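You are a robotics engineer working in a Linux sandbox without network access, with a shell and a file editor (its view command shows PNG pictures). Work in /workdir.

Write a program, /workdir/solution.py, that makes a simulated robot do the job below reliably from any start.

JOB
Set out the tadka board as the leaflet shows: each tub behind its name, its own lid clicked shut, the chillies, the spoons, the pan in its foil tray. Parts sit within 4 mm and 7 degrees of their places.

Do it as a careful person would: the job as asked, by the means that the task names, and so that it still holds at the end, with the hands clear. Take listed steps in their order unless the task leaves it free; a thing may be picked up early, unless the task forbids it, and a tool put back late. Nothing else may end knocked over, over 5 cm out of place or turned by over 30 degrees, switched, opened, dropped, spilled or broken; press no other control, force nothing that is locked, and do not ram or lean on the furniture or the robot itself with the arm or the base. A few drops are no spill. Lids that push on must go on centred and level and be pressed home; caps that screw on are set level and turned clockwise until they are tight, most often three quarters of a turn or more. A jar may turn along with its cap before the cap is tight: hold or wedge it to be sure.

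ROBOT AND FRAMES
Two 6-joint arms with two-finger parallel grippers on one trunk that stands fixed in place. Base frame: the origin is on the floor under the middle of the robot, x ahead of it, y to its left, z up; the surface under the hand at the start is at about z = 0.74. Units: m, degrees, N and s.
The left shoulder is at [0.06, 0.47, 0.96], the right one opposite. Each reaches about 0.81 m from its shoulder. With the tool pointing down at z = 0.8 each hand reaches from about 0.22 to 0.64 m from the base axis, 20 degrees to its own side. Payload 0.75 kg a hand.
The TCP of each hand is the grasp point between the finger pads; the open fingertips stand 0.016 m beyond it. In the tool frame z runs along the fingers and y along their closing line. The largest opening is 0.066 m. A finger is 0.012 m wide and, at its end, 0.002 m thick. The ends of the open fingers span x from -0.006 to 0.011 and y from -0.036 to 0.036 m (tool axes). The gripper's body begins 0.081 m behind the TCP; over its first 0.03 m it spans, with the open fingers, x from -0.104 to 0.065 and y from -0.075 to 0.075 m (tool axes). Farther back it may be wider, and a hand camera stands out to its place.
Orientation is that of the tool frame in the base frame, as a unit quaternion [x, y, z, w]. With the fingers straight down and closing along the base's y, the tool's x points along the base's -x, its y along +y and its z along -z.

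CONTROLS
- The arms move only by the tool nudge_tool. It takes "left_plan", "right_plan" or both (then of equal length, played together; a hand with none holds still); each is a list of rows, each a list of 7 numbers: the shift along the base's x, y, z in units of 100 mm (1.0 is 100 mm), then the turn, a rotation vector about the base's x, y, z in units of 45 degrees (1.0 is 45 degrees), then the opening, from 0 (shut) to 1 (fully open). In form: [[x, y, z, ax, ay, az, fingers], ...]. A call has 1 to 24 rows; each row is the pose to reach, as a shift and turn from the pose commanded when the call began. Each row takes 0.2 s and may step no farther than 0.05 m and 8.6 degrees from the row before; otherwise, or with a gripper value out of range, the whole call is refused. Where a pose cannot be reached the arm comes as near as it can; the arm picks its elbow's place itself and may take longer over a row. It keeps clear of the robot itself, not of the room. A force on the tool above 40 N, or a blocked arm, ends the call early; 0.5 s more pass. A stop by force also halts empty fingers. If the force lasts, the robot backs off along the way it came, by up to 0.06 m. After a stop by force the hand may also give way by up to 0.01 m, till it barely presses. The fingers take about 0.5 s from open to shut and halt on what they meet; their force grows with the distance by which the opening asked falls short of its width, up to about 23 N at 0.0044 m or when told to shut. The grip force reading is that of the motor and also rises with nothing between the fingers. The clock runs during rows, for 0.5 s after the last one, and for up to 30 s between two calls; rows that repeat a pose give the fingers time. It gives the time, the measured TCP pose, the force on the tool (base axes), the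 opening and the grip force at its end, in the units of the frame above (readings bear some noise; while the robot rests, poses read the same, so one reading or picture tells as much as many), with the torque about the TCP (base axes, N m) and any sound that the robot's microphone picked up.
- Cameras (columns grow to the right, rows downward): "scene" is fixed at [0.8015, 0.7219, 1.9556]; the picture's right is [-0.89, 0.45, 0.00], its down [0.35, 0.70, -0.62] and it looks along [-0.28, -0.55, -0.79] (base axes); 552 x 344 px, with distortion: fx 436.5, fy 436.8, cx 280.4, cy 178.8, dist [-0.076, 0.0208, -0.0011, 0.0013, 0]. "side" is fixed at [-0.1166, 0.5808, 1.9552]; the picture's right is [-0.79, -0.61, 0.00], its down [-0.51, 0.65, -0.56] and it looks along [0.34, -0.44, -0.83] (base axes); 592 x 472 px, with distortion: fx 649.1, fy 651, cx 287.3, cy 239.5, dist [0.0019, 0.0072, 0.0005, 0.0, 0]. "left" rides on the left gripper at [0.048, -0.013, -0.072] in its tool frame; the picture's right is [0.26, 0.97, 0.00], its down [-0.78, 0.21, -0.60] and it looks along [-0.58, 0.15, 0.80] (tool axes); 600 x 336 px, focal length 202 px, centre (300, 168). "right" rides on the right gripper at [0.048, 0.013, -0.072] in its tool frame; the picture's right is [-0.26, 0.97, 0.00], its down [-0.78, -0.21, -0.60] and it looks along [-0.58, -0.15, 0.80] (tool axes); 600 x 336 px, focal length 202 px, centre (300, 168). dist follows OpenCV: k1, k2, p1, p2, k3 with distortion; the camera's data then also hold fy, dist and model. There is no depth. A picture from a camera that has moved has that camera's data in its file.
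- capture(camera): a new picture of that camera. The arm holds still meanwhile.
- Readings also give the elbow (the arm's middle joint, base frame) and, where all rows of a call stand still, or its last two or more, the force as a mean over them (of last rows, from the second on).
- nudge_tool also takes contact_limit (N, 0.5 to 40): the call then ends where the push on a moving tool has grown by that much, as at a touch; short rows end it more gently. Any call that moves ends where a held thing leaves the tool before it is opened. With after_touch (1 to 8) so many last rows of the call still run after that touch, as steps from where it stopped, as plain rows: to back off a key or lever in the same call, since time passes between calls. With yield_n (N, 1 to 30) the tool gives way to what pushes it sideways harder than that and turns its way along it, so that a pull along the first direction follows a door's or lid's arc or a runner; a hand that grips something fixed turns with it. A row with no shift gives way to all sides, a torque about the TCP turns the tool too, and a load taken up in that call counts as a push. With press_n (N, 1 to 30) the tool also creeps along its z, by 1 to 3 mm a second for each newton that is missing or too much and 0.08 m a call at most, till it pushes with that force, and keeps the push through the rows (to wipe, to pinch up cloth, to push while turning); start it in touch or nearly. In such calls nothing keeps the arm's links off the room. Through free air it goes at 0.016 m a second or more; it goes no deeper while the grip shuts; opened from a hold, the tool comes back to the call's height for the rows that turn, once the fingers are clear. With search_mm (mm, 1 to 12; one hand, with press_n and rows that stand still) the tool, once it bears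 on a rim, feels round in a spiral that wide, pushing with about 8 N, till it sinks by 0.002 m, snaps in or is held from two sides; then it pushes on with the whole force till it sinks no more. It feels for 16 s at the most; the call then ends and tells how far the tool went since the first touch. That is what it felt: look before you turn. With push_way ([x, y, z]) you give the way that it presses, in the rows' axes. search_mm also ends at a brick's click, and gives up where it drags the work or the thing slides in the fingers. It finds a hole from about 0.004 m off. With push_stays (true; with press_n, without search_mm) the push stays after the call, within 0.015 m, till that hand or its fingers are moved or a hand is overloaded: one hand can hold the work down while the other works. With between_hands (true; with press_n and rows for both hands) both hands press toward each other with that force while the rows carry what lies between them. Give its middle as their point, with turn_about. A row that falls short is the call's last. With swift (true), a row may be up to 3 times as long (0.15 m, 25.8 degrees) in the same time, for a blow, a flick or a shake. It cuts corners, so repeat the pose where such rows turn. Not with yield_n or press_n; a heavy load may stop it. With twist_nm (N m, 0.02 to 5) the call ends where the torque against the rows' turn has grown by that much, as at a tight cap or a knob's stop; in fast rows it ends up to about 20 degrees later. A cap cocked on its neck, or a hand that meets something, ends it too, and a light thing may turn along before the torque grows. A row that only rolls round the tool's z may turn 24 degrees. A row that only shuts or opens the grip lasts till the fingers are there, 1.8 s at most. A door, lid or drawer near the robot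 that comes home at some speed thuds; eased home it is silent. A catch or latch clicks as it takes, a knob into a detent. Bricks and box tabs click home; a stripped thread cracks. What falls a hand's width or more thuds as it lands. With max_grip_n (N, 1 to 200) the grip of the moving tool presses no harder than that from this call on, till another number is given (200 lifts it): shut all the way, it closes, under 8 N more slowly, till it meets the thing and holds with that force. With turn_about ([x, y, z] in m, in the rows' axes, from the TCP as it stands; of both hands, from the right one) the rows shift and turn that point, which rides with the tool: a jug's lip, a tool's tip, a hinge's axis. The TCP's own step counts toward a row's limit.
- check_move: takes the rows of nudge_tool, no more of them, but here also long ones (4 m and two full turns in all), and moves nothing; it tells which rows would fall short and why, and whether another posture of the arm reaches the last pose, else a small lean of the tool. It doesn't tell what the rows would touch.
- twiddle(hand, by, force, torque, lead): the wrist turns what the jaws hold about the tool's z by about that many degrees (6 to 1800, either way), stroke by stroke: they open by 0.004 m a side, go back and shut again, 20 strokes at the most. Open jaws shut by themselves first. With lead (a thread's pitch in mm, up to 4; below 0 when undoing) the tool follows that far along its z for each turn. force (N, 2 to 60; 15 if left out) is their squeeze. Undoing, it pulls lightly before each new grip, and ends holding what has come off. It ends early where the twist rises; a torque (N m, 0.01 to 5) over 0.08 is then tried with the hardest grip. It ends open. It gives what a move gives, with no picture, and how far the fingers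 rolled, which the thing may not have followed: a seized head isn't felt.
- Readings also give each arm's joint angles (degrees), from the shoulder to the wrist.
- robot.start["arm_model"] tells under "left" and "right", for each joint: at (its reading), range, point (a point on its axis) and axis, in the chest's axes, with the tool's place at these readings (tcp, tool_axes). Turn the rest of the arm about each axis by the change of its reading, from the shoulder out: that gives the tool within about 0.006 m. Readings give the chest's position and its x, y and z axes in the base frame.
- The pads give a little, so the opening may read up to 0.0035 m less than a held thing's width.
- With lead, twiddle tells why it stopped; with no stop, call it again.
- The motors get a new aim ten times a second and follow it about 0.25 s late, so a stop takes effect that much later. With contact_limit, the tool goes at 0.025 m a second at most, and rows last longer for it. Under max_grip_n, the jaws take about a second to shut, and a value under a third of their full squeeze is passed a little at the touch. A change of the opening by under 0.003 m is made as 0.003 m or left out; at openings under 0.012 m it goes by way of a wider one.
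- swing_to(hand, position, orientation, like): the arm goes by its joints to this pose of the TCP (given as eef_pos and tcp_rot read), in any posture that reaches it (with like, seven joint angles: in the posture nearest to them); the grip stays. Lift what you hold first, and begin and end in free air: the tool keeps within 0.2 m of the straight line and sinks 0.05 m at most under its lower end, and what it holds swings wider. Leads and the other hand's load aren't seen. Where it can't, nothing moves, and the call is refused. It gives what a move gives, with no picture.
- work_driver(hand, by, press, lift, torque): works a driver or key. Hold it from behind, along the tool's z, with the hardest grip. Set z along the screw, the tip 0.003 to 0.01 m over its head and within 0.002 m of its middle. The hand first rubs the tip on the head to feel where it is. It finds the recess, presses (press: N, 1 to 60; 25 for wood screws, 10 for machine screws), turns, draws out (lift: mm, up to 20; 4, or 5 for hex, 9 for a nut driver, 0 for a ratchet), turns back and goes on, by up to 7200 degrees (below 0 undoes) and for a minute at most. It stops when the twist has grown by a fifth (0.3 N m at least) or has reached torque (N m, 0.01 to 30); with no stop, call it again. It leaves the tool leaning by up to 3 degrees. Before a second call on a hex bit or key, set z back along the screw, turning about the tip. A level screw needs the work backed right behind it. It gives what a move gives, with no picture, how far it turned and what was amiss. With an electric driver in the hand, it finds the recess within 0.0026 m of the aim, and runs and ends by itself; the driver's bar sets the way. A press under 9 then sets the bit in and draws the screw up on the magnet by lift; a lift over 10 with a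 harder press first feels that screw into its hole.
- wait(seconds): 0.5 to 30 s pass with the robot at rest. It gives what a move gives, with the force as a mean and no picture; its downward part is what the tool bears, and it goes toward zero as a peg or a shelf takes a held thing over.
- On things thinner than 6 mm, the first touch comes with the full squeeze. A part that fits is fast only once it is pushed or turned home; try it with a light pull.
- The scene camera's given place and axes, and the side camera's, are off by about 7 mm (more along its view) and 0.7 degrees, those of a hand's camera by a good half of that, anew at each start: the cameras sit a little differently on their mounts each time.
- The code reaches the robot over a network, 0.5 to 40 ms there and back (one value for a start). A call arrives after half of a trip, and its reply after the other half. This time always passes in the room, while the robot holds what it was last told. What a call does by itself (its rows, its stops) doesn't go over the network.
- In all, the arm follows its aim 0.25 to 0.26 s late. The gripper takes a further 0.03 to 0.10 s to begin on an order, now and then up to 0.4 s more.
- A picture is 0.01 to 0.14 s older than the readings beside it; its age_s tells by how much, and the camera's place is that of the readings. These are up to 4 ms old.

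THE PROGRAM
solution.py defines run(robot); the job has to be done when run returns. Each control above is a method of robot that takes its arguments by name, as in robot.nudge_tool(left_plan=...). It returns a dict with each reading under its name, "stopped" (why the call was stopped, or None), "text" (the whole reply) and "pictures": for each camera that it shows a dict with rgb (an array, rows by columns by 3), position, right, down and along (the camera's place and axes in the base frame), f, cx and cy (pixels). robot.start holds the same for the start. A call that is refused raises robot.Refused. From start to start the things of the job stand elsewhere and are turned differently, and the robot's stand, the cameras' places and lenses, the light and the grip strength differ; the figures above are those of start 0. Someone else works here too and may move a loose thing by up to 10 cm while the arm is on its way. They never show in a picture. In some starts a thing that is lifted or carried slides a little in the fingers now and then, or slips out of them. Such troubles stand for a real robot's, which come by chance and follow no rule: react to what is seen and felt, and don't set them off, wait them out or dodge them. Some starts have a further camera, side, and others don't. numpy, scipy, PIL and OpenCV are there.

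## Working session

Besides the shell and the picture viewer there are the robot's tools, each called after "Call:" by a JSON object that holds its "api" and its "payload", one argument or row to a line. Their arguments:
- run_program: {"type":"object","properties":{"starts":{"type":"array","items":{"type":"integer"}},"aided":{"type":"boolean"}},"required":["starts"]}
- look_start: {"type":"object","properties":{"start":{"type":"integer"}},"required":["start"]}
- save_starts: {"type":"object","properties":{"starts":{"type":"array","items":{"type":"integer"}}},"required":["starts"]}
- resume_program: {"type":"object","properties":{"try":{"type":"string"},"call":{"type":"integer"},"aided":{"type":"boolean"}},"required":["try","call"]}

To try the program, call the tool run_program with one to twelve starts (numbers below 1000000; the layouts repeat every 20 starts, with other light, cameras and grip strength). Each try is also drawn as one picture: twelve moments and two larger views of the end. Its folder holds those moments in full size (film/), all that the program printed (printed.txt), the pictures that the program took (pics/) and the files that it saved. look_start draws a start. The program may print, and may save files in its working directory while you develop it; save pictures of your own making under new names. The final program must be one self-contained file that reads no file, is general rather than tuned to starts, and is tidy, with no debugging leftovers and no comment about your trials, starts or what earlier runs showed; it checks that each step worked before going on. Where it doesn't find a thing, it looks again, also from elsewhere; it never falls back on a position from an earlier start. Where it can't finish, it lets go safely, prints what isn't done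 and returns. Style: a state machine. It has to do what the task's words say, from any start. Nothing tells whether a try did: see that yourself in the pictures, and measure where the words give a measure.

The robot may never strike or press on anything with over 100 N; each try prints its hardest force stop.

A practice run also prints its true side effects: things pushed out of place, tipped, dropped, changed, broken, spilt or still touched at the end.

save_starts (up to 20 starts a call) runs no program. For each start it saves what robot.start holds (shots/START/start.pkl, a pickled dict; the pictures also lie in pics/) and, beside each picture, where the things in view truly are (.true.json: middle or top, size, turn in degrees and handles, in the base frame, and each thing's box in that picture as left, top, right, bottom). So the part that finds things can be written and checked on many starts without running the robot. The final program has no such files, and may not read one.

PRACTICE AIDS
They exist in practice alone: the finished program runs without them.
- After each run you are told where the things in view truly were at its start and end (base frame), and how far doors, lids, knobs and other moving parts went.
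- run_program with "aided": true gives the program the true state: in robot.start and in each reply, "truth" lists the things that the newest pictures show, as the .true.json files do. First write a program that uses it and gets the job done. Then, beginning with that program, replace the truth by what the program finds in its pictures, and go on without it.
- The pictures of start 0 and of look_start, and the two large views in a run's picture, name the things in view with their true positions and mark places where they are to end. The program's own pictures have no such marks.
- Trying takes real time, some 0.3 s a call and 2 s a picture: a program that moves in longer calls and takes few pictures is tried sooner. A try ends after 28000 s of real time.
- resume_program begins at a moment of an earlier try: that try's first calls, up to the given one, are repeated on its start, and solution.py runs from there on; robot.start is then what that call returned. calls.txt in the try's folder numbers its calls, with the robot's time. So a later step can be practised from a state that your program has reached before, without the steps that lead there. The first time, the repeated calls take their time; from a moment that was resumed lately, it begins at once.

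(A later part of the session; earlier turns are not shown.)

View /workdir/view/p.png

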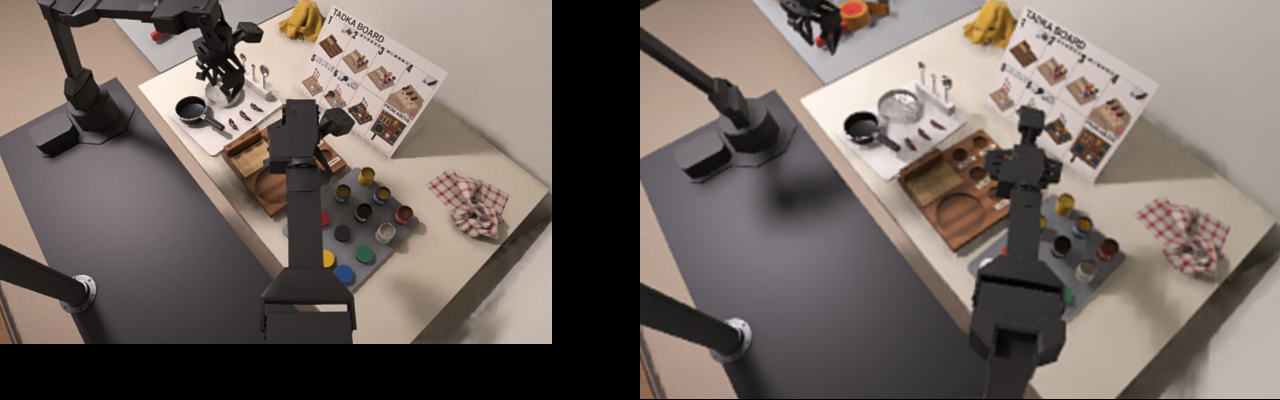

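```bash
cd /workdir/dev; grep -n -A22 "^class Solid" ../src/*.py | cut -d- -f3- | cut -c1-150; cat > p10.py <<'E'
"""p10.py RUN...: plan the whole job offline from a run's survey"""
from util import *
def whole(sc,arms):
    out=[]
    for step in sc.steps:
        for p in step:
            if p.place is None: continue
            t0=time.time()
            for k in range(3):
                t=Planner(sc,arms,p).plan()
                if t is None: out.append(p.name+' NONE'); break
                if 'spoon' in p.name: out.append(f"{p.name[0]}:{t.arm.hand[0]}{180-tilt_of(p.place@t.grasp)/DEG:.0f}")
                p.place=sc.board.place@t.target
                if p.sits(sc.board.place,True): break
            if (k and 'tub' not in p.name) or time.time()-t0>6: out.append(f'{p.name} x{k+1} {time.time()-t0:.0f}s')
    return out
def fresh(run):
    j=snap(run,0); new=Scene(j.calibration)
    for a,b in zip((*j.scene.parts,j.scene.board,j.scene.holder,*j.scene.mats),(*new.parts,new.board,new.holder,*new.mats)): b.place=a.place
    new.fence_off(); return new,j.arms
if __name__=='__main__':
  for run in sys.argv[1:]:
    sc,arms=fresh(run)
    for k in range(3):
        bp=BoardPlanner(sc,arms); w=bp.way(); g=w and bp.grips(w)
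        if not g: break
        print(run,sc.board.place[:2,3].round(3),round(yaw_of(sc.board.place)/DEG),'->',g[1][-1][:2,3].round(3),round(yaw_of(g[1][-1])/DEG),'room %.0f'%(bp.room(g[1]).min()*1e3)); sc.board.place=g[1][-1]
    print('   ',run,whole(sc,arms))
E
python3 - <<'E'
from p10 import *
for run in ('074_start66','074_start74'):
    sc,arms=fresh(run); bp=BoardPlanner(sc,arms)
    bp.supports[1:]=[Solid(raised(m.place,-.1),(.32,.25,.2)) for m in sc.mats]
    start=sc.board.place
    for x in np.arange(.34,.56,.03):
        best=max((min(bp.room([pose((x,y,BOARD_TOP),rot_z(a)) for a in np.linspace(yaw_of(start),yaw_of(start)+wrap(-math.pi/2-yaw_of(start)),19)])),y) for y in np.arange(-.06,.1,.004))
        print(run,round(x,2),np.round(best,3),end='; ')
    print(bp.nearest)
E
```

```text
../src/20_vision.py:101:class Solid:
    """A box or an upright cylinder that stands on the origin of its pose."""

    def __init__(self, place, size, round_=False):
        self.place, self.size, self.round = place, size, round_
        self.half = np.array(size, float) / 2
        self.local = shifted(inverse(place), [0, 0, -self.half[2]])

    def placed(self, matrix):
        return Solid(matrix @ self.place, self.size, self.round)

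    def distance(self, points):
        """How far each point lies outside (below 0: inside)."""
        p = np.abs(apply(self.local, points))
        if self.round:
            gaps = np.stack([np.hypot(p[..., 0], p[..., 1]) - self.half[0], p[..., 2] - self.half[2]], -1)
        else:
            gaps = p - self.half
        return np.linalg.norm(np.maximum(gaps, 0), axis=-1) + np.minimum(gaps.max(-1), 0)

    def hides(self, eye, points, margin):
        """Which points lie behind the solid, grown by margin, as seen from the eye."""
        origin, half = apply(self.local, eye), self.half + margin
074_start66 0.34 [-0.03  0.04]; 074_start66 0.37 [0. 0.]; 074_start66 0.4 [0. 0.]; 074_start66 0.43 [0. 0.]; 074_start66 0.46 [0. 0.]; 074_start66 0.49 [0. 0.]; 074_start66 0.52 [0. 0.]; 074_start66 0.55 [-0.  0.]; 0.47258822463180195
074_start74 0.34 [-0.03  0.02]; 074_start74 0.37 [-0.03  0.02]; 074_start74 0.4 [-0.03  0.03]; 074_start74 0.43 [-0.03  0.03]; 074_start74 0.46 [-0.03  0.03]; 074_start74 0.49 [-0.03  0.04]; 074_start74 0.52 [-0.03  0.04]; 074_start74 0.55 [-0.05  0.06]; 0.3514151604814718
```

```bash
cd /workdir/dev; head -16 ../src/25_board.py; cat > tubs.py <<'E'
"""tubs.py RUNprefix: each tub's true yaw against the board before its lid, after set-down, at the end"""
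from util import *
import re
inv={v:k for k,v in COL.items()}
for run in sorted(glob.glob(f'/workdir/runs/{sys.argv[1]}*')):
    L=pickle.load(open(run+'/log.pkl','rb')); txt=open(run+'/log.txt').read(); out=[]
    def yaw(name,i):
        for n,k,r in L[i::-1]:
            T={t['name']:t for t in r.get('truth') or []}; t=[v for n,v in T.items() if n.startswith(name) and 'tub' in n]; b=[v for n,v in T.items() if 'board' in n]
            if t and b: return round(wrap((t[0]['yaw']-b[0]['yaw'])*DEG)/DEG)
    for c,name in inv.items():
        marks=[int(m) for m in re.findall(rf'(?:SET_DOWN|PRESS) {c} lid #(\d+)',txt)]+[int(m) for m in re.findall(rf'CHECK {c} lid #(\d+)',txt)[-1:]]
        out.append(c[:3]+' '+'>'.join(str(yaw(name,i)) for i in marks))
    print(run[-7:],' | '.join(out))
E
python3 tubs.py 074; ./part.sh 074_start61 "black lid" | head -30
```

```text
# ----------------------------------------------------------------------------------------------
# The board. Its frame lies in the middle of its top face, x to its right and y to its back.
# ----------------------------------------------------------------------------------------------
TABLE = 0.74
MAT_TOP = 0.749
BOARD_TOP = 0.766
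WELLS = {"yellow": (0.038, 0.092), "green": (0.110, 0.092), "red": (0.038, 0.012),
         "black": (0.110, 0.012), "white": (0.038, -0.068), "blue": (0.110, -0.068)}
SPICES = {"yellow": "ghee", "green": "hing", "red": "cumin",
          "black": "mustard", "white": "garlic", "blue": "turmeric"}
WELL_RADIUS = 0.0224
HOLE_DEPTH = 0.0138
RECESS, RECESS_RADIUS = (-0.073, -0.060), 0.063
FOIL_SEAT = (-0.0714, -0.0602)
start47 yel 2>2>2 | gre 1>1>1 | red 2>1>1 | bla 0>-2>0>0 | whi -2>-2>-2 | blu 0>0>0
start49 yel -1>-1>-1 | gre 0>-3>-3 | red 0>0>1 | bla -1>-1>-1 | whi -1>-2>-2 | blu 1>1>1
start52 yel 1>1>1 | gre 1>2>1 | red 1>1>1 | bla 0>-1>0 | whi -1>0>0 | blu 5>5>5
start55 yel -1>0>6>6 | gre 0>0>0 | red 1>1>1 | bla -1>-1>-1 | whi -1>0>0 | blu 1>1>1
start61 yel 0>0>0 | gre 1>1>1 | red 1>1>1 | bla 0>-6>-6>-7>-11>-11 | whi -1>-1>-1 | blu 2>3>5>5>5>7>3>4>4
start66 yel -2>-2>-2 | gre 0>0>0 | red 1>1>1>1 | bla -1>-1>-1 | whi -1>-1>-2 | blu 1>1>1
start70 yel -1>-4>-4>-4 | gre 0>0>0 | red -1>0>0 | bla -4>-4>-4>-4 | whi -1>-2>-2 | blu 1>1>1
start74 yel 1>1>1 | gre 2>2>2 | red 2>1>1 | bla 0>0>0 | whi -1>-1>-1 | blu 1>1>1
PLAN black lid #297 t435
 right head -30->195 lean 10 off 0mm 45d cpu 1.3
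 refit black lid p69 ok 0.98/60 change r[-0. -0. 0.] s[ 0. -0.5 0. ] 
GRASP black lid #299 t440
 w 46.7 g 27.1
 held p70 0.67/46 r[ 0.3 -2.3 -0. ] s[-0.4 0.3 -1.1] w 46.4 
 held p71 0.62/45 r[ 0. 0.5 -0. ] s[-1.3 -0.1 -0.1] w 46.4 
 lower [0. 0.] -> 8.2 r[ 0.6 -0.6 -0.5] s[2.3 1.7 9.2] [-3.2, -5.0, 13.2]
 held p72 0.62/39 r[-0.1 1.5 -0.1] s[-6.6 -0.8 -7.4] w 46.4 
 held p73 0.56/43 r[-0.1 1.5 -0.1] s[-6.6 -0.8 -7.4] w 46.4 
 lower [0. 1.2] -> 10.7 r[ 0.5 -0.4 -0.1] s[ 2.1 1.9 11.7] [-3.3, -3.3, 19.2]
 held p74 0.47/43 r[-0.1 1.5 -0.1] s[-6.6 -0.8 -7.4] w 46.4 
 held p75 0.58/43 r[-0.1 1.5 -0.1] s[-6.6 -0.8 -7.4] w 46.4 
 lower [ 0. -1.2] -> 10.5 r[ 0.8 -0.7 0.3] s[ 1.7 2.1 11.5] [-0.6, -2.1, 15.6]
 held p76 0.57/44 r[-0.1 1.5 -0.1] s[-6.6 -0.8 -7.4] w 46.4 
 lower [0. 2.4] -> 10.4 r[ 0.5 -0.3 0.1] s[ 2.8 1.9 11.4] [-2.6, -2.5, 19.8]
 held p77 0.60/42 r[-0.1 1.5 -0.1] s[-6.6 -0.8 -7.4] w 46.4 
 held p78 0.58/43 r[-0.1 1.5 -0.1] s[-6.6 -0.8 -7.4] w 46.4 
 lower [ 0. -2.4] -> 9.8 r[ 0.7 -0.8 -0.1] s[ 0.3 0.3 10.8] [-0.3, -1.1, 14.9]
 held p79 0.70/44 r[-0.4 -2.5 0.1] s[-3.5 -0.4 -2.4] w 46.4 
 held p80 0.73/44 r[ 0.1 -0.3 -0. ] s[-6.5 -0.2 0.1] w 46.4 
 held p81 0.67/42 r[ 0. -3.6 -0.1] s[-5.5 -0.7 -8.1] w 46.4 
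 lower [1.6 0. ] -> 7.2 r[ 0.4 -0.3 0. ] s[ 1.3 -0.6 8.2] [-4.2, -4.4, 13.7]
 held p82 0.77/43 r[ 0.2 3.7 -0. ] s[-7. -0.2 0.2] w 46.4 
 held p83 0.68/44 r[-0.4 -1.8 0. ] s[-3.1 -0.2 -2.9] w 46.4 
 held p84 0.68/44 r[-0.5 -1.5 0.1] s[-3.4 -0.4 -2.4] w 46.4 
 lower [-1.6 0. ] -> 9.7 r[ 0.6 -0.7 -0.4] s[ 4.5 1.3 10.7] [-3.1, -3.2, 16.1]
 held p85 0.73/44 r[ 0. -4.3 0. ] s[-1.4 0.6 -3.8] w 46.4 
 held p86 0.65/43 r[-0.4 -1. 0.1] s[-4.1 -0.2 -1.6] w 46.4 
 held p87 0.64/42 r[-0.3 -1. 0.1] s[-3.4 -0. -2.2] w 46.4 
```

```bash
cd /workdir/dev; sed -n 1,100p ../src/20_vision.py | grep -n -A28 "^class Paint"| cut -d- -f2- | cut -c1-160; python3 - <<'E'
from util import *
ims=[]
for run,ns in (('074_start61',(70,71,72,79)),):
    for n in ns:
        v=vw(run,n); lid=Lid(Tub('black')); P=v.tool@v.r['taken']
        im,proj=closeup(v,apply(P,[0,0,.006]),.1,350,.55); ims.append(im.copy())
    for n in ns:
        v=vw(run,n); P=v.tool@v.r['taken']; ims.append(overlay(v,lid,P,.1,350))
sheet('p',ims,4)
E
```

```text
7:class Paint:
    """The mix of colour channels that rises into a thing, its hues, its saturations and a clear step."""
    channel: tuple = (0.0, 0.6, 0.4)
    hue: tuple = (-180, 180)
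    saturation: tuple = (0.0, 1.0)
    contrast: float = 0.12


PLAIN = Paint()
PALE = Paint(saturation=(0.0, 0.2), contrast=0.04)
PAINTS = {"yellow": Paint((0.0, 0.7, -0.7), (37, 60), (0.45, 1.0)),
          "green": Paint((-0.7, 0.7, 0.0), (85, 185), (0.18, 1.0)),
          "red": Paint((0.7, -0.7, 0.0), (-20, 13), (0.4, 1.0)),
          "blue": Paint((-0.7, 0.0, 0.7), (200, 265), (0.2, 1.0)),
          "black": Paint((-0.3, -0.4, -0.3), saturation=(0.0, 0.22)),
          "white": Paint((0.0, 0.4, 0.6), saturation=(0.0, 0.14)),
          "maroon": Paint((0.2, -0.6, -0.2), (-30, 12), (0.15, 0.8))}
RISES, FALLS, EITHER = 1.0, -1.0, 0.0


class Outline:
    """Sample points of edges, each with its direction, its inner side and how the channel steps there."""

    def __init__(self, paint=PLAIN, rows=None):
        self.paint = paint
        self.rows = np.zeros((0, 10)) if rows is None else rows

    points = property(lambda self: self.rows[:, 0:3])
    along = property(lambda self: self.rows[:, 3:6])
```

View /workdir/view/p.png

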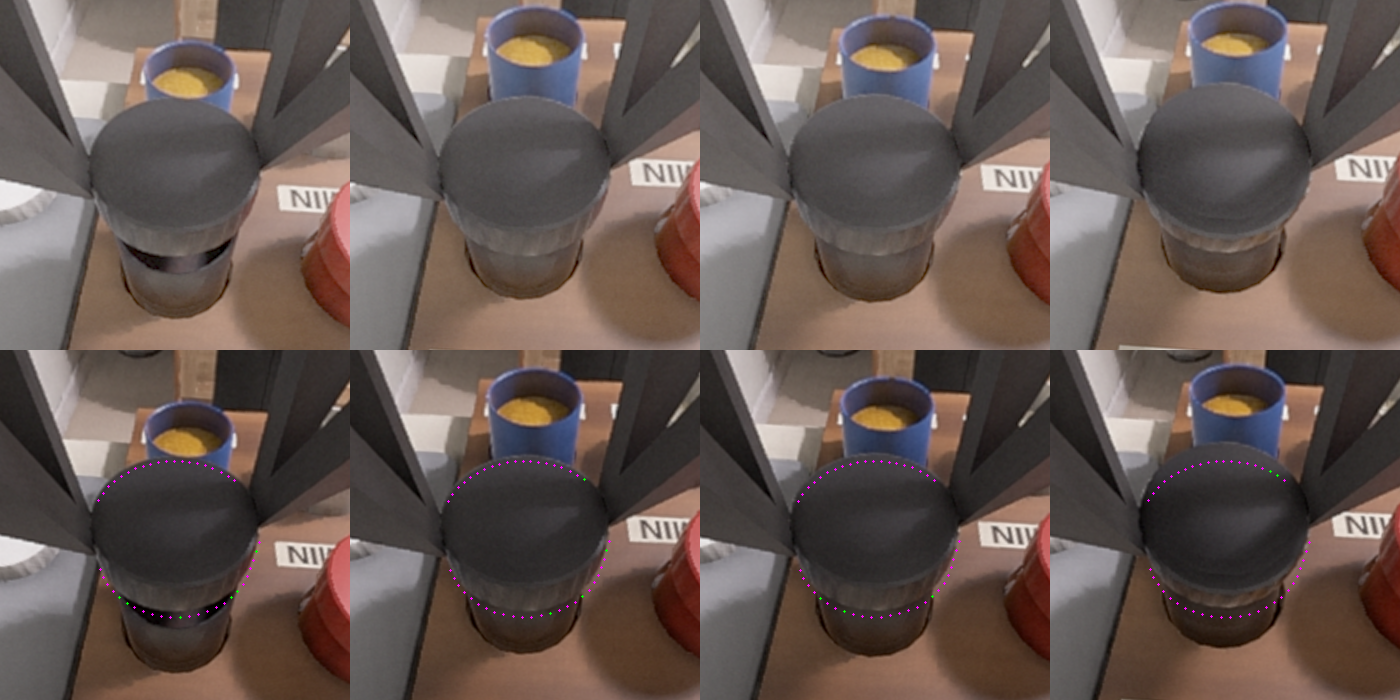

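```bash
cd /workdir; sed -n '/^def find_edges/,/^def sweep/p' src/20_vision.py | cut -c1-140; cat dev/b_chilli.py | head -30 | cut -c1-220
```

```text
def find_edges(view, outline, reach):
    """For each edge point, how far across its edge the picture's edge lies (nan if there is none)."""
    pixels, across = view.normals(outline)
    steps = np.arange(-math.ceil(reach) - 2, math.ceil(reach) + 2.1, 0.5)
    places = pixels[:, None] + steps[:, None] * across[:, None]
    colours = view.sample(view.smooth, places)
    rises, levels = colours[:, 2:] - colours[:, :-2], 0.5 * (colours[:, 2:] + colours[:, :-2]) + 14
    response = (rises / levels) @ outline.paint.channel * view.shows(places[:, 1:-1])
    signs = np.where(outline.step[:, None] == EITHER, np.sign(response), outline.step[:, None])
    response, steps = response * signs, steps[1:-1]
    here = response[:, 2:-2]
    score = np.tanh(0.6 * here / outline.paint.contrast) * np.exp(-0.5 * (steps[2:-2] / (0.7 * reach)) ** 2)
    score *= (here >= response[:, 3:-1]) & (here > response[:, 1:-3]) & (here > 0.3 * outline.paint.contrast)

    # The edge's exact place is taken from the plain slope: the relative one leans to the darker side.
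    rows, best = np.arange(len(outline)), score.argmax(1) + 2
    weights = signs[rows, best, None] * outline.paint.channel / levels[rows, best]
    window = np.einsum("nkc,nc->nk", rises[rows[:, None], best[:, None] + np.arange(-2, 3)], weights)
    top = window[:, 1:4].argmax(1) + 1
    before, here, after = (window[rows, top + k] for k in (-1, 0, 1))
    offset = np.clip(0.25 * (before - after) / np.minimum(before - 2 * here + after, -1e-6), -0.4, 0.4)
    return np.where(score.max(1) > 0, steps[best + top - 2] + offset, np.nan), across


def edge_jacobian(view, points, across, centre):
    """How a twist about the centre moves the points' images along the given directions."""
    local = (points - view.eye) @ view.camera[:3, :3]
    slant = -(across * local[:, :2]).sum(1) / local[:, 2]
    gradient = (np.c_[across, slant] * view.focal / local[:, 2:]) @ view.camera[:3, :3].T
    return np.c_[np.cross(points - centre, gradient), gradient]


@dataclass
class Fit:
    """A fitted pose, how many edge points were in sight and matched, and the spread of its twist."""
    place: np.ndarray
    centre: np.ndarray
    seen: int = 0
    matched: int = 0
    painted: float = 0.0
    covariance: np.ndarray = field(default_factory=lambda: np.eye(6))

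    @property
    def share(self):
        return self.matched / max(1, self.seen)

    @property
    def merit(self):
        return self.matched * self.share


def spread(turn, shift):
    """A covariance of a twist from its standard deviations."""
    return np.diag(np.r_[np.broadcast_to(turn, 3), np.broadcast_to(shift, 3)] ** 2 + 1e-14)


def spread_along(axes, degrees, millimetres):
    """The same, from deviations about and along these axes."""
    turn = np.kron(np.eye(2), axes)
    return turn @ spread(np.array(degrees) * DEG, np.array(millimetres) * MM) @ turn.T


def fit_outline(views, shape, guess, prior, centre=None, search=0, solids=(), tries=1):
    """Fits a thing's pose; shape(eye) is its outline in its own frame. Searches in the first view."""
    centre = guess[:3, 3] if centre is None else centre
    information = np.linalg.inv(prior)

    def in_sight(view, place):
        outline = shape(apply(inverse(place), view.eye)).placed(place)
        return outline[view.sees(outline.points, solids)]

    def refine(twist, reaches):
        for reach in reaches:
            offsets, jacobians, colours = [], [], []
            for view in views:
                outline = in_sight(view, twisted(guess, twist, centre))
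                offset, across = find_edges(view, outline, reach)
                offsets.append(offset)
                jacobians.append(edge_jacobian(view, outline.points, across, centre + twist[3:]))
                colours.append(view.painted(outline.paint, view.project(outline.points) + 2.5 * across))
            offsets = np.concatenate(offsets)
            seen, found = len(offsets), np.isfinite(offsets)
            if seen < 8:
                return Fit(guess, centre)
            offsets, jacobian = offsets[found], np.vstack(jacobians)[found]
            step, scale = np.zeros(6), max(0.4, reach / 4)
            for _ in range(4):
                weighted = jacobian.T / (1 + ((offsets - jacobian @ step) / scale) ** 2) / (4 * scale ** 2)
                normal = weighted @ jacobian + information
                step = np.linalg.solve(normal, weighted @ offsets - information @ twist)
            twist = twist + step
        leeway = np.maximum(0.9, 0.7 * MM * np.linalg.norm(jacobian[:, 3:], axis=1))
        matched = int((np.abs(offsets - jacobian @ step) < leeway).sum())
        return Fit(twisted(guess, twist, centre), centre + twist[3:], seen, matched,
                   np.concatenate(colours).mean(), np.linalg.inv(normal))

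    outline = in_sight(views[0], guess)
    if search == 0 or len(outline) < 8:
        return refine(np.zeros(6), (4, 3, 2.5, 2))
    points = np.repeat(outline.thinned(20).points, 2, 0)
    directions = np.tile(np.eye(2), (len(points) // 2, 1))
    jacobian = edge_jacobian(views[0], points, directions, centre)
    gain = np.linalg.solve(jacobian.T @ jacobian / 25 + information, jacobian.T @ directions / 25)
    reaches = (7, 5, 4, 3, 2, 2) if search > 12 else (4, 3, 2.5, 2, 2)
    fits = [refine(gain @ shift, reaches) for shift in best_shifts(views[0], outline, search, tries)]
    return max(fits, key=lambda fit: fit.merit)


def sweep(view, slopes, outline, origins, yaws):
from util import *
import lib
rng=np.random.default_rng(0); cases=[]
for s in (66,74,55,70,49,61,47,52):
    run=f'074_start{s}'; R,L,F=rec(run); k=0
    for n,r in enumerate(R,1):
        if 'camera' in r and r['part'] and 'chilli' in r['part'] and r['held'] is None and r['width']>.06:
            T=[truth_pose(t) for t in L[r['call']][2].get('truth') or [] if 'chilli' in t['name'] and t['tilt']<4]
            T=[t for t in T if norm(t[:3,3]-apply(r['tool'],FINGERTIP))<.075]
            if T and k<14:
                k+=1; v=vw(run,n)
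                for t in T: cases.append((v,t,t[2,3]>.76))
print(len(cases),sum(c[2] for c in cases))
for ch,con in (((.5,-.9,.4),.06),((.3,-1,.7),.1),((.3,-1,.7),.06),((.1,-1,.9),.08),((.4,-1.05,.75),.08),((.4,-1,.6),.04)):
    c=Chilli('c',0); c.paint=Paint(ch,(-30,12),(.15,.8),con); out=[]
    for v,t,b in cases:
        g=twisted(t,np.r_[0,0,rng.normal()*3*DEG,rng.normal(size=2)*1.5*MM,0],t[:3,3]); lee=c.leeway.copy()
        if b: lee[5,5]=(.6*MM)**2
        f=fit_thing(c,g,[v],[],20,lee); d=twist_between(np.eye(4),inverse(t)@f.place)
        out.append((b,f.share,c.accepts(f),f.painted,d[2]/DEG,*d[3:]/MM))
    o=np.array(out)
    for b in (0,1):
        x=o[o[:,0]==b]; print(ch,'board' if b else 'mat  ','share',np.percentile(x[:,1],[5,50]).round(2),'acc %.2f'%x[:,2].mean(),'paint',np.percentile(x[:,3],[5,50]).round(2),'med',np.median(x[:,4:],0).round(1),'p90',np
```

```bash
cd /workdir/dev; for s in 47 49 52 55 61 66 70 74; do echo -n "$s: "; awk '/^[A-Z]/{p=$2" "$3} /lower/{if(p~/lid/){match($0,/-> [-0-9.]+/); printf "%s:%s ", substr(p,1,3), substr($0,RSTART+3,RLENGTH-3)}}' ../runs/074_start$s*/log.txt; echo; done; for s in 47 49 52 55 66 70 74; do ./part.sh 074_start$s "black lid" | grep held | awk '{printf "%s %s%s%s%s| ",$3,$(NF-4),$(NF-3),$(NF-2),""}'; echo; done
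```

```text
47: yel:1.4 gre:1.0 red:0.6 bla:-0.4 whi:1.5 blu:1.2 bla:3.5 
49: yel:0.5 red:0.1 whi:1.6 blu:1.4 gre:9.2 gre:1.5 bla:0.2 
52: yel:9.0 yel:1.2 gre:9.2 gre:1.0 red:1.4 bla:0.9 whi:1.8 blu:1.5 
55: yel:1.1 gre:1.6 bla:0.5 blu:2.0 yel:2.0 red:0.9 whi:2.0 
61: yel:0.6 gre:1.3 red:1.7 bla:8.2 bla:10.7 bla:10.5 bla:10.4 bla:9.8 bla:7.2 bla:9.7 bla:8.6 bla:8.6 bla:-0.4 bla:0.8 bla:3.0 whi:2.0 blu:4.2 blu:8.4 blu:1.3 blu:5.4 blu:4.4 blu:1.4 blu:1.1 blu:2.2 
66: yel:0.9 gre:1.1 red:2.0 red:2.3 bla:-1.1 whi:1.8 blu:1.2 
70: yel:2.5 yel:0.6 gre:0.7 red:1.3 bla:0.6 bla:0.0 whi:1.9 blu:1.8 
74: yel:8.4 yel:1.0 gre:1.2 red:-0.1 bla:-0.6 whi:1.9 blu:1.3 
0.57/44 s[0.0.0.]| 0.54/41 s[0.0.0.]| 0.71/45 1.0.6-3.4]| 0.62/47 0.80.2-0.1]| 0.61/46 0.80.4-0.4]| 
0.62/45 s[-0.4-0.20.4]| 0.82/44 s[-1.8-0.22.2]| 
0.72/46 s[-0.40.0.9]| 0.69/45 s[-1.-0.10.7]| 
0.73/45 0.4-0.10.1]| 0.74/46 0.4-0.10.4]| 
0.72/46 1.1-0.1-0.1]| 0.89/45 s[-1.3-0.61.4]| 0.80/45 s[-1.2-0.61.3]| 
0.78/45 s[-0.1-0.20.1]| 0.76/45 0.4-0.20.7]| 0.88/43 s[-0.7-0.5-0.8]| 0.73/45 0.50.-0.9]| 
0.75/44 s[-0.9-0.11.1]| 0.75/44 s[-1.3-0.31.8]| 
```

```bash
cd /workdir/dev; ./part.sh 074_start61 "blue lid" 150| grep -v "^GRASP\| w 4\|held\|^PLAN" | head -24; echo; ./part.sh 074_start66 "red lid" 150| grep  "refit\|lower"| head -4;  ./part.sh 074_start70 "(yellow|black) lid" 150| grep  "refit\|lower"| head -14
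```

```text
 right head -60->165 lean 20 off 0mm 45d cpu 1.2
 refit blue lid p109 ok 1.00/59 change r[-0. -0. -0.] s[ 0.9 -0.7 -0.3] 
 lower [0. 0.] -> 4.2 r[ 0.3 -0.2 -0.2] s[0.4 0.9 5.2] [0.9, -0.1, 10.2]
 refit blue lid p112 ok ... change r[-0.4 4.1 0.2] s[5.1 0.5 1.9] miss r[ -3.8 -2. -44.8] s[-0.5 5.1 1.9] 
 right head 180->90 lean 24 off 0mm 135d cpu 1.5
 refit blue lid p113 ok ... change r[ 0. -0. -0.] s[ 0.5 0. -0.5] miss r[ -3.8 -2. -44.8] s[-0.5 5.6 1.5] 
 lower [0. 0.] -> 8.4 r[ 1.2 -0.6 -0.1] s[2.3 3.9 9.4] [-3.3, -2.9, 14.3]
 lower [0. 1.2] -> 1.3 r[ 0.3 -0.2 -0. ] s[3.6 0.7 2.3] [-0.1, -0.6, 6.8]
 refit blue lid p118 ok 0.82/34 change r[0. 0. 0.] s[3.9 2.4 0.2] miss r[ -0. -0. -135.] s[-2.4 3.9 0.2] 
 right head 105->195 lean 20 off 0mm 45d cpu 1.5
 refit blue lid p119 ok 0.88/34 change r[0. 0. 0.] s[-0.2 0.7 0. ] miss r[ -0. -0. -135.] s[-3.1 3.7 0.3] 
 lower [0. 0.] -> 5.4 r[ 0.2 -0.1 0.1] s[0. 0.9 6.4] [-1.7, -1.5, 10.1]
 refit blue lid p122 ok ... change r[ -0.8 -15.8 0.9] s[2. 0.9 5.4] miss r[ 15.3 5.4 -43.8] s[-0.9 2. 5.4] 
 right head 181->180 lean 4 off 0mm 45d cpu 1.5
 refit blue lid p123 ok 0.92/59 change r[ 0. 0. -0.] s[0.1 0.3 0.2] miss r[ 15.3 5.4 -43.8] s[-1.2 2.1 5.6] 
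 lower [0. 0.] -> 4.4 r[ 0.5 -0.1 -0.3] s[-0.2 0.3 5.4] [-2.0, -3.4, 13.0]
 refit blue lid p126 ok ... change r[-1.4 8.7 0.3] s[3.5 0.2 0.5] miss r[ -7.7 -4.7 -44.6] s[-0.2 3.5 0.5] 
 right head 45->90 lean 14 off 0mm 0d cpu 1.4
 refit blue lid p127 ok 0.82/39 change r[ 0. -0. -0.] s[0.5 1.3 0.1] miss r[ -7.7 -4.7 -44.6] s[-1.5 4. 0.6] 
 lower [0. 0.] -> 1.4 r[ 0.3 -0.3 -0.1] s[ 1.8 -0.2 2.4] [1.6, 0.7, 4.5]
 refit blue lid p131 ok 0.75/36 change r[0. 0. 0.] s[3.8 2. 0.1] miss r[-0. 0. 0.] s[-2. 3.8 0.1] 
 right head 195->150 lean 10 off 0mm 45d cpu 1.5
 refit blue lid p132 ok ... change r[ 0.4 8.5 -0.4] s[ 0. -1.3 1.4] miss r[-8.5 0.5 -0.4] s[-0.7 3.8 1.5] 
 lower [0. 0.] -> 1.1 r[ 0.2 -0. -0.1] s[ 0.5 -0.1 2.1] [1.0, 0.3, 6.0]

 refit red lid p66 ok 0.98/59 change r[-0. 0. 0.] s[-0.1 1. -0.4] 
 lower [0. 0.] -> 2.0 r[ 0.1 0.2 -0.3] s[1. 0.1 3. ] [-1.1, -2.1, 6.2]
 refit red lid p69 ok ... change r[-4.7 2.8 -0.3] s[ 0.6 -0.3 2.8] miss r[ -0.7 -5.6 -45.2] s[0.3 0.6 2.8] 
 refit red lid p70 ok 0.82/60 change r[0. 0. 0.] s[ 0.3 -0.1 -0.3] miss r[ -0.7 -5.6 -45.2] s[0.4 0.9 2.4] 
 refit yellow lid p59 ok 1.00/59 change r[ 0. 0. -0.] s[-0.6 -1. -1.8] 
 lower [0. 0.] -> 2.5 r[ 0.3 -0.1 0.3] s[-1. 0.5 3.5] [-0.6, -0.1, 3.0]
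 refit yellow lid p63 ok ... change r[ 9.4 -4.2 0.4] s[-0.6 2.1 0.2] miss r[ -4.1 10.6 -89.3] s[-2.1 -0.6 0.2] 
 refit yellow lid p64 ok ... change r[-4.7 -0.7 0. ] s[ 0.9 -1.5 -1.5] miss r[ 0.2 7.5 -89.2] s[-0.6 0.3 -1.3] 
 lower [0. 0.] -> 0.6 r[-0.1 -0. 0.2] s[-1. 1.4 1.6] [-2.3, -0.9, 4.3]
 refit yellow lid p67 ok 0.79/47 change r[-0. 0. 0.] s[-2.2 1.2 -0.2] miss r[ -0. -0. -45.] s[-1.2 -2.2 -0.2] 
 refit yellow lid p68 ok 0.80/60 change r[ 0. -0. -0.] s[ 2. -1.3 0.1] miss r[ -0. -0. -45.] s[ 0.1 -0.2 -2.1] 
 refit black lid p79 ok 1.00/59 change r[0. 0. 0.] s[ 0.3 -0.4 0. ] 
 lower [0. 0.] -> 0.6 r[ 0.1 -0.1 0.1] s[0.1 0.2 1.6] [1.5, 0.1, 0.6]
 refit black lid p82 ok ... change r[ 1.9 -4.5 -0. ] s[-2.9 -0.3 -1.6] miss r[ 3.5 3.6 -45. ] s[ 0.3 -2.9 -1.6] 
 refit black lid p83 ok 0.85/53 change r[-0. 0. -0.] s[ 4.3 -0.1 -0.2] miss r[ 3.5 3.6 -45. ] s[ 0.4 1.4 -1.8] 
 lower [0. 0.] -> 0.0 r[ 0.2 -0.3 -0.1] s[1.4 0.8 1. ] [0.5, -0.1, 2.1]
 refit black lid p86 ok 0.75/60 change r[ 0. -0. -0.] s[ 0.1 -0.4 -0.1] miss r[ 0. 0. -45.] s[ 0.4 0.1 -0.1] 
 refit black lid p87 ok 0.88/60 change r[0. 0. 0.] s[ 0.6 -0.1 -0.5] miss r[ 0. 0. -45.] s[ 0.5 0.7 -2.6] 
```

```bash
cd /workdir/dev; n=$(grep -n "out of reach" ../runs/074_start74*/log.txt | head -1 | cut -d: -f1); sed -n "$((n-8)),$((n+6))p" ../runs/074_start74*/log.txt | sed -E 's/(ok|FAIL) ([0-9.]+\/[0-9]+ ){4,}/\1 ... /; s/ +/ /g' | cut -c1-140; python3 - <<'E'
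from util import *
L=pickle.load(open(glob.glob('/workdir/runs/074_start74*/log.pkl')[0],'rb')); c=0
for i,(n,k,r) in enumerate(L):
    if 'out of reach' in r.get('text','') and c<4 or i==len(L)-1:
        c+=1; h='left' if 'left_plan' in k else 'right'
        print(i,h,len(k[h+'_plan']),r[h+'_eef_pos'],r[h+'_joint angles'],[l for l in r['text'].split('\n') if 'reach' in l])
E
```

```text
RECOVER foil tray #2073 t3186
FIND foil tray #2076 t3199
 refit foil tray p388 ok ... change r[-1.6 -3. 0. ] s[ 1.6 -1.1 -6.7] miss r[ 3. -1.6 0. ] s[ 1.1 1.6 -6.7] 
 search foil tray [327. 81. 745.] tilt 3
 missing [] cpu 2
PLAN foil tray #2083 t3211
 !! Setback no grasp will do
RECOVER foil tray #2083 t3211
 !! Setback out of reach
RECOVER foil tray #2087 t3226
 !! Setback out of reach
RECOVER foil tray #2091 t3229
 !! Setback out of reach
RECOVER foil tray #2095 t3232
 !! Setback out of reach
2087 left 4 [0.2409, 0.2347, 0.8312] [55.0, -1.6, 0.0, 157.9, -165.5, 15.4, 154.2] ["left hand out of reach, approached as far as the arm can: row 1 (row 1: the arm would meet the robot's body; short by 0.005 m and 2.0 degrees)"]
2091 left 4 [0.2394, 0.2354, 0.8303] [55.1, -1.6, 0.0, 157.7, -164.9, 14.5, 154.6] ["left hand out of reach, approached as far as the arm can: row 1 (row 1: the arm would meet the robot's body; short by 0.008 m and 3.0 degrees)"]
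2095 left 4 [0.2432, 0.2332, 0.8327] [54.6, -1.3, 0.0, 158.1, -168.0, 17.1, 156.3] ["left hand out of reach, approached as far as the arm can: row 1 (row 1: the arm would meet the robot's body; short by 0.009 m and 3.0 degrees)"]
2097 left 1 [0.2385, 0.2322, 0.8306] [55.1, -1.3, 0.0, 157.9, -168.9, 15.7, 158.9] ["left hand out of reach, approached as far as the arm can: row 1 (row 1: the arm would meet the robot's body; short by 0.006 m and 1.0 degrees)"]
2169 left 1 [0.175, 0.1808, 0.8497] [70.8, -4.3, 0.0, 155.9, -163.6, 13.4, 176.2] ['left hand out of reach, approached as far as the arm can: row 1 (row 1: joint 6 at its end (1 is at the shoulder); short by 0.005 m and 2.0 degrees)']
```

```bash
cd /workdir/dev
python3 - <<'E'
from ed import sub
# vision: chilli paint, prior strain in the merit
sub('20_','"maroon": Paint((0.2, -0.6, -0.2), (-30, 12), (0.15, 0.8))}','"maroon": Paint((0.45, -0.95, 0.5), (-30, 12), (0.15, 0.8), 0.05)}')
sub('20_','''    """A fitted pose, how many edge points were in sight and matched, and the spread of its twist."""''','''    """A fitted pose, how many edge points were in sight and matched, the spread of its twist,
    and how unlikely it was beforehand."""''')
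sub('20_','''    covariance: np.ndarray = field(default_factory=lambda: np.eye(6))
''','''    covariance: np.ndarray = field(default_factory=lambda: np.eye(6))
    surprise: float = 0.0
''')
sub('20_','return self.matched * self.share','return self.matched * self.share - self.surprise')
sub('20_','np.concatenate(colours).mean(), np.linalg.inv(normal))','np.concatenate(colours).mean(), np.linalg.inv(normal), min(10.0, twist @ information @ twist / 2))')
# board planner: mats as tall solids
sub('55_','''        self.obstacles = scene.loose_solids() + scene.keep_out
''','''        self.obstacles = scene.loose_solids() + scene.keep_out
        self.mats = [Solid(raised(mat.place, -0.1), (*mat.size[:2], 0.2)) for mat in self.supports[1:]]
''')
sub('55_','self.obstacles + self.supports[1:])','self.obstacles + self.mats)')
sub('55_','min(room[0], 0.0) - 4 * MM','min(room[0], 0.0) - 8 * MM')
# side walls
sub('45_','''TRUNK = Solid(pose((0, 0, TABLE)), (0.35, 1.3, 0.095))
''','''TRUNK = Solid(pose((0, 0, TABLE)), (0.35, 1.3, 0.095))
SIDE_FENCES = [Solid(pose((0.5, side * 0.76, TABLE)), (1.0, 0.2, 1.0)) for side in SIDES.values()]
''')
sub('45_','self.keep_out = [TRUNK]','self.keep_out = [TRUNK, *SIDE_FENCES]')
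sub('45_','''        self.keep_out = [TRUNK, Solid(pose((back + 0.11, 0, TABLE - 0.02), rot_y(18 * DEG)), (0.1, 0.55, 0.45))]''',
'''        leaflet = Solid(pose((back + 0.11, 0, TABLE - 0.02), rot_y(18 * DEG)), (0.1, 0.55, 0.45))
        self.keep_out = [TRUNK, *SIDE_FENCES, leaflet]''')
sub('40_','[[0.18, -0.62], [0.82, 0.62]]','[[0.18, -0.58], [0.78, 0.58]]')
# spoon grasps
sub('26_','''    grasps = (pinches((0, 0, 48), [90], (29, 33), 40, 4, 0.3) + pinches((0, 0, 53), [90], (37, 45, 55, 65), 40, 4)
              + pinches''','''    grasps = (pinches((0, 0, 53), [90], (36, 40, 45, 55, 65), 40, 4)
              + pinches''')
E
cat sv1.py | cut -c1-200; python3 p10.py 074_start66 074_start74 074_start55 074_start47 074_start61
```

```text
from util import *
vs=views('010_start17')
sheet('sv',[upright(canvas(v,.8)) for v in vs],4)
074_start66 [ 0.57 -0.02] 176 -> [0.49 0.01] -105 room -0
074_start66 [0.49 0.01] -105 -> [ 0.42 -0.01] -90 room 17
    074_start66 ['m:l35', 's:l65', 'l:l38']
074_start74 [0.44 0.03] -2 -> [0.35 0.01] -2 room 8
    074_start74 ['m:l35', 's:l39', 'l:l38', 'foil tray x1 19s']
074_start55 [0.5  0.03] -86 -> [0.41 0.  ] -90 room 7
    074_start55 ['medium spoon NONE', 's:l54', 'l:l26', 'l:l18', 'large spoon x2 1s']
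    074_start47 ['m:l54', 's:l54', 'l:l53']
074_start61 [0.48 0.03] -87 -> [0.4 0. ] -90 room 6
    074_start61 ['m:l35', 's:l54', 'l:l34']
```

```bash
cd /workdir/dev; python3 - <<'E'
from p10 import *
print(shot(0)['arm_model']['left']['joints'] if 'joints' in shot(0)['arm_model']['left'] else list(shot(0)['arm_model']['left'])[:9])
sc,arms=fresh('074_start55'); sc.board.place=pose((.41,0,BOARD_TOP),rot_z(-math.pi/2)); p=sc.spoons[1]; a=arms[0]; pl=Planner(sc,arms,p)
for z in (53,66):
  for lean in (30,33,36,40,45,55,65,72):
    t=p.place@pinches((0,0,z),[90],[lean],40,4)[0].tool; st=np.array([t,backed(t,STANDOFF),raised(t,.06)]); q=a.joints(st)/DEG
    g=sc.board.place@p.goal@inverse(p.place)@t
    print(z,lean,'q4',q[:,3].round(),'q5',q[:,4].round(),'q6',q[:,5].round(),'free %.2f ease %.2f goal %.2f'%(freedom(a,t[None])[0],ease(a,t[None],p.gape,pl.supports,pl.obstacles)[0],ease(a,g[None],p.gape,pl.supports,pl.obstacles)[0]),'own %.1f'%(1e3*room_at(t[None],gripper_points(p.girth)[0],0,p.solids()[1:])[0]))
E
```

```text
['at', 'range', 'point', 'axis', 'slides', 'tcp', 'tool_axes']
53 30 q4 [12. 10.  8.] q5 [18. 23. 27.] q6 [-16. -15. -11.] free 0.53 ease 0.53 goal 1.00 own 0.3
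53 33 q4 [19. 15. 11.] q5 [14. 18. 23.] q6 [-23. -20. -14.] free 0.35 ease 0.35 goal 1.00 own 2.3
53 36 q4 [32. 25. 15.] q5 [ 9. 13. 18.] q6 [-36. -29. -19.] free 0.00 ease 0.00 goal 1.00 own 4.3
53 40 q4 [74. 53. 27.] q5 [ 6.  8. 12.] q6 [-79. -58. -31.] free 0.00 ease 0.00 goal 1.00 own 7.0
53 45 q4 [133. 119.  66.] q5 [10.  9.  7.] q6 [-138. -125.  -70.] free 0.00 ease 0.00 goal 1.00 own 10.3
53 55 q4 [158. 155. 147.] q5 [25. 25. 16.] q6 [-163. -162. -151.] free 0.00 ease 0.00 goal 1.00 own 14.9
53 65 q4 [163. 162. 160.] q5 [42. 45. 33.] q6 [-169. -169. -165.] free -0.00 ease -0.00 goal 1.00 own 19.8
53 72 q4 [165. 163. 163.] q5 [54. 59. 45.] q6 [-171. -172. -168.] free -0.00 ease -0.00 goal 0.00 own 22.5
66 30 q4 [11.  9.  7.] q5 [20. 25. 30.] q6 [-15. -14. -11.] free 0.61 ease 0.61 goal 1.00 own -1.4
66 33 q4 [16. 14. 10.] q5 [16. 20. 25.] q6 [-20. -18. -13.] free 0.42 ease 0.42 goal 1.00 own 0.1
66 36 q4 [26. 21. 14.] q5 [11. 15. 20.] q6 [-30. -25. -17.] free 0.00 ease 0.00 goal 1.00 own 1.7
66 40 q4 [58. 42. 23.] q5 [ 7.  9. 14.] q6 [-62. -47. -27.] free 0.00 ease 0.00 goal 1.00 own 2.9
66 45 q4 [123. 104.  52.] q5 [8. 8. 8.] q6 [-128. -109.  -56.] free 0.00 ease 0.00 goal 1.00 own 4.0
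66 55 q4 [156. 153. 142.] q5 [23. 23. 14.] q6 [-161. -159. -146.] free 0.00 ease 0.00 goal 1.00 own 7.3
66 65 q4 [163. 161. 158.] q5 [40. 43. 31.] q6 [-168. -168. -163.] free -0.00 ease -0.00 goal 1.00 own 11.0
66 72 q4 [164. 163. 162.] q5 [52. 57. 43.] q6 [-171. -171. -167.] free -0.00 ease -0.00 goal 0.00 own 12.3
```

```bash
cd /workdir/dev; python3 - <<'E'
from p10 import *
print(np.array(shot(0)['arm_model']['left']['range']), (RAIL_TOP-SLOT_FLOOR))
sc,arms=fresh('074_start55')
for z,d,lean in ((48,4,29),(48,4,33),(53,4,36),(47,2,31),(47,2,33),(46,1.5,32),(66,4,37),(66,4,45),(66,4,55)):
    out=[]
    for p in sc.spoons:
        t=p.place@pinches((0,0,z),[90],[lean],40,d)[0].tool
        # the finger's back edge, densely
        P=np.vstack(on_fingers(np.vstack([np.linspace(FINGER_PIECES[0][2],[-25.7*MM,y*MM,-55*MM],60) for y in (6.2,24)]+[np.linspace([-20*MM,y*MM,-55*MM],[-20*MM,y*MM,-77*MM],9) for y in (6.2,24)]),p.girth))
        out.append(1e3*room_at(t[None],P,0,p.solids()[1:])[0])
    print(z,d,lean,np.round(out,1),'tip z %.1f'%(1e3*apply(inverse(p.place)@t,gripper_points(p.girth)[0])[:,2].min()))
E
```

```text
[[-175.  175.]
 [-104.   70.]
 [   0.    0.]
 [   2.  178.]
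 [-175.  175.]
 [-105.  126.]
 [-175.  175.]] 0.033999999999999996
48 4 29 [0.6 0.8 1.2] tip z 41.5
48 4 33 [3.5 3.8 4. ] tip z 41.4
53 4 36 [4.1 4.5 4.7] tip z 46.4
47 2 31 [2.9 3.1 3.4] tip z 42.2
47 2 33 [4.3 4.6 4.9] tip z 42.1
46 1.5 32 [4.  4.3 4.5] tip z 41.6
66 4 37 [0.9 1.2 1.3] tip z 59.3
66 4 45 [3.9 4.3 4.3] tip z 59.3
66 4 55 [7.4 7.8 7.7] tip z 59.4
```

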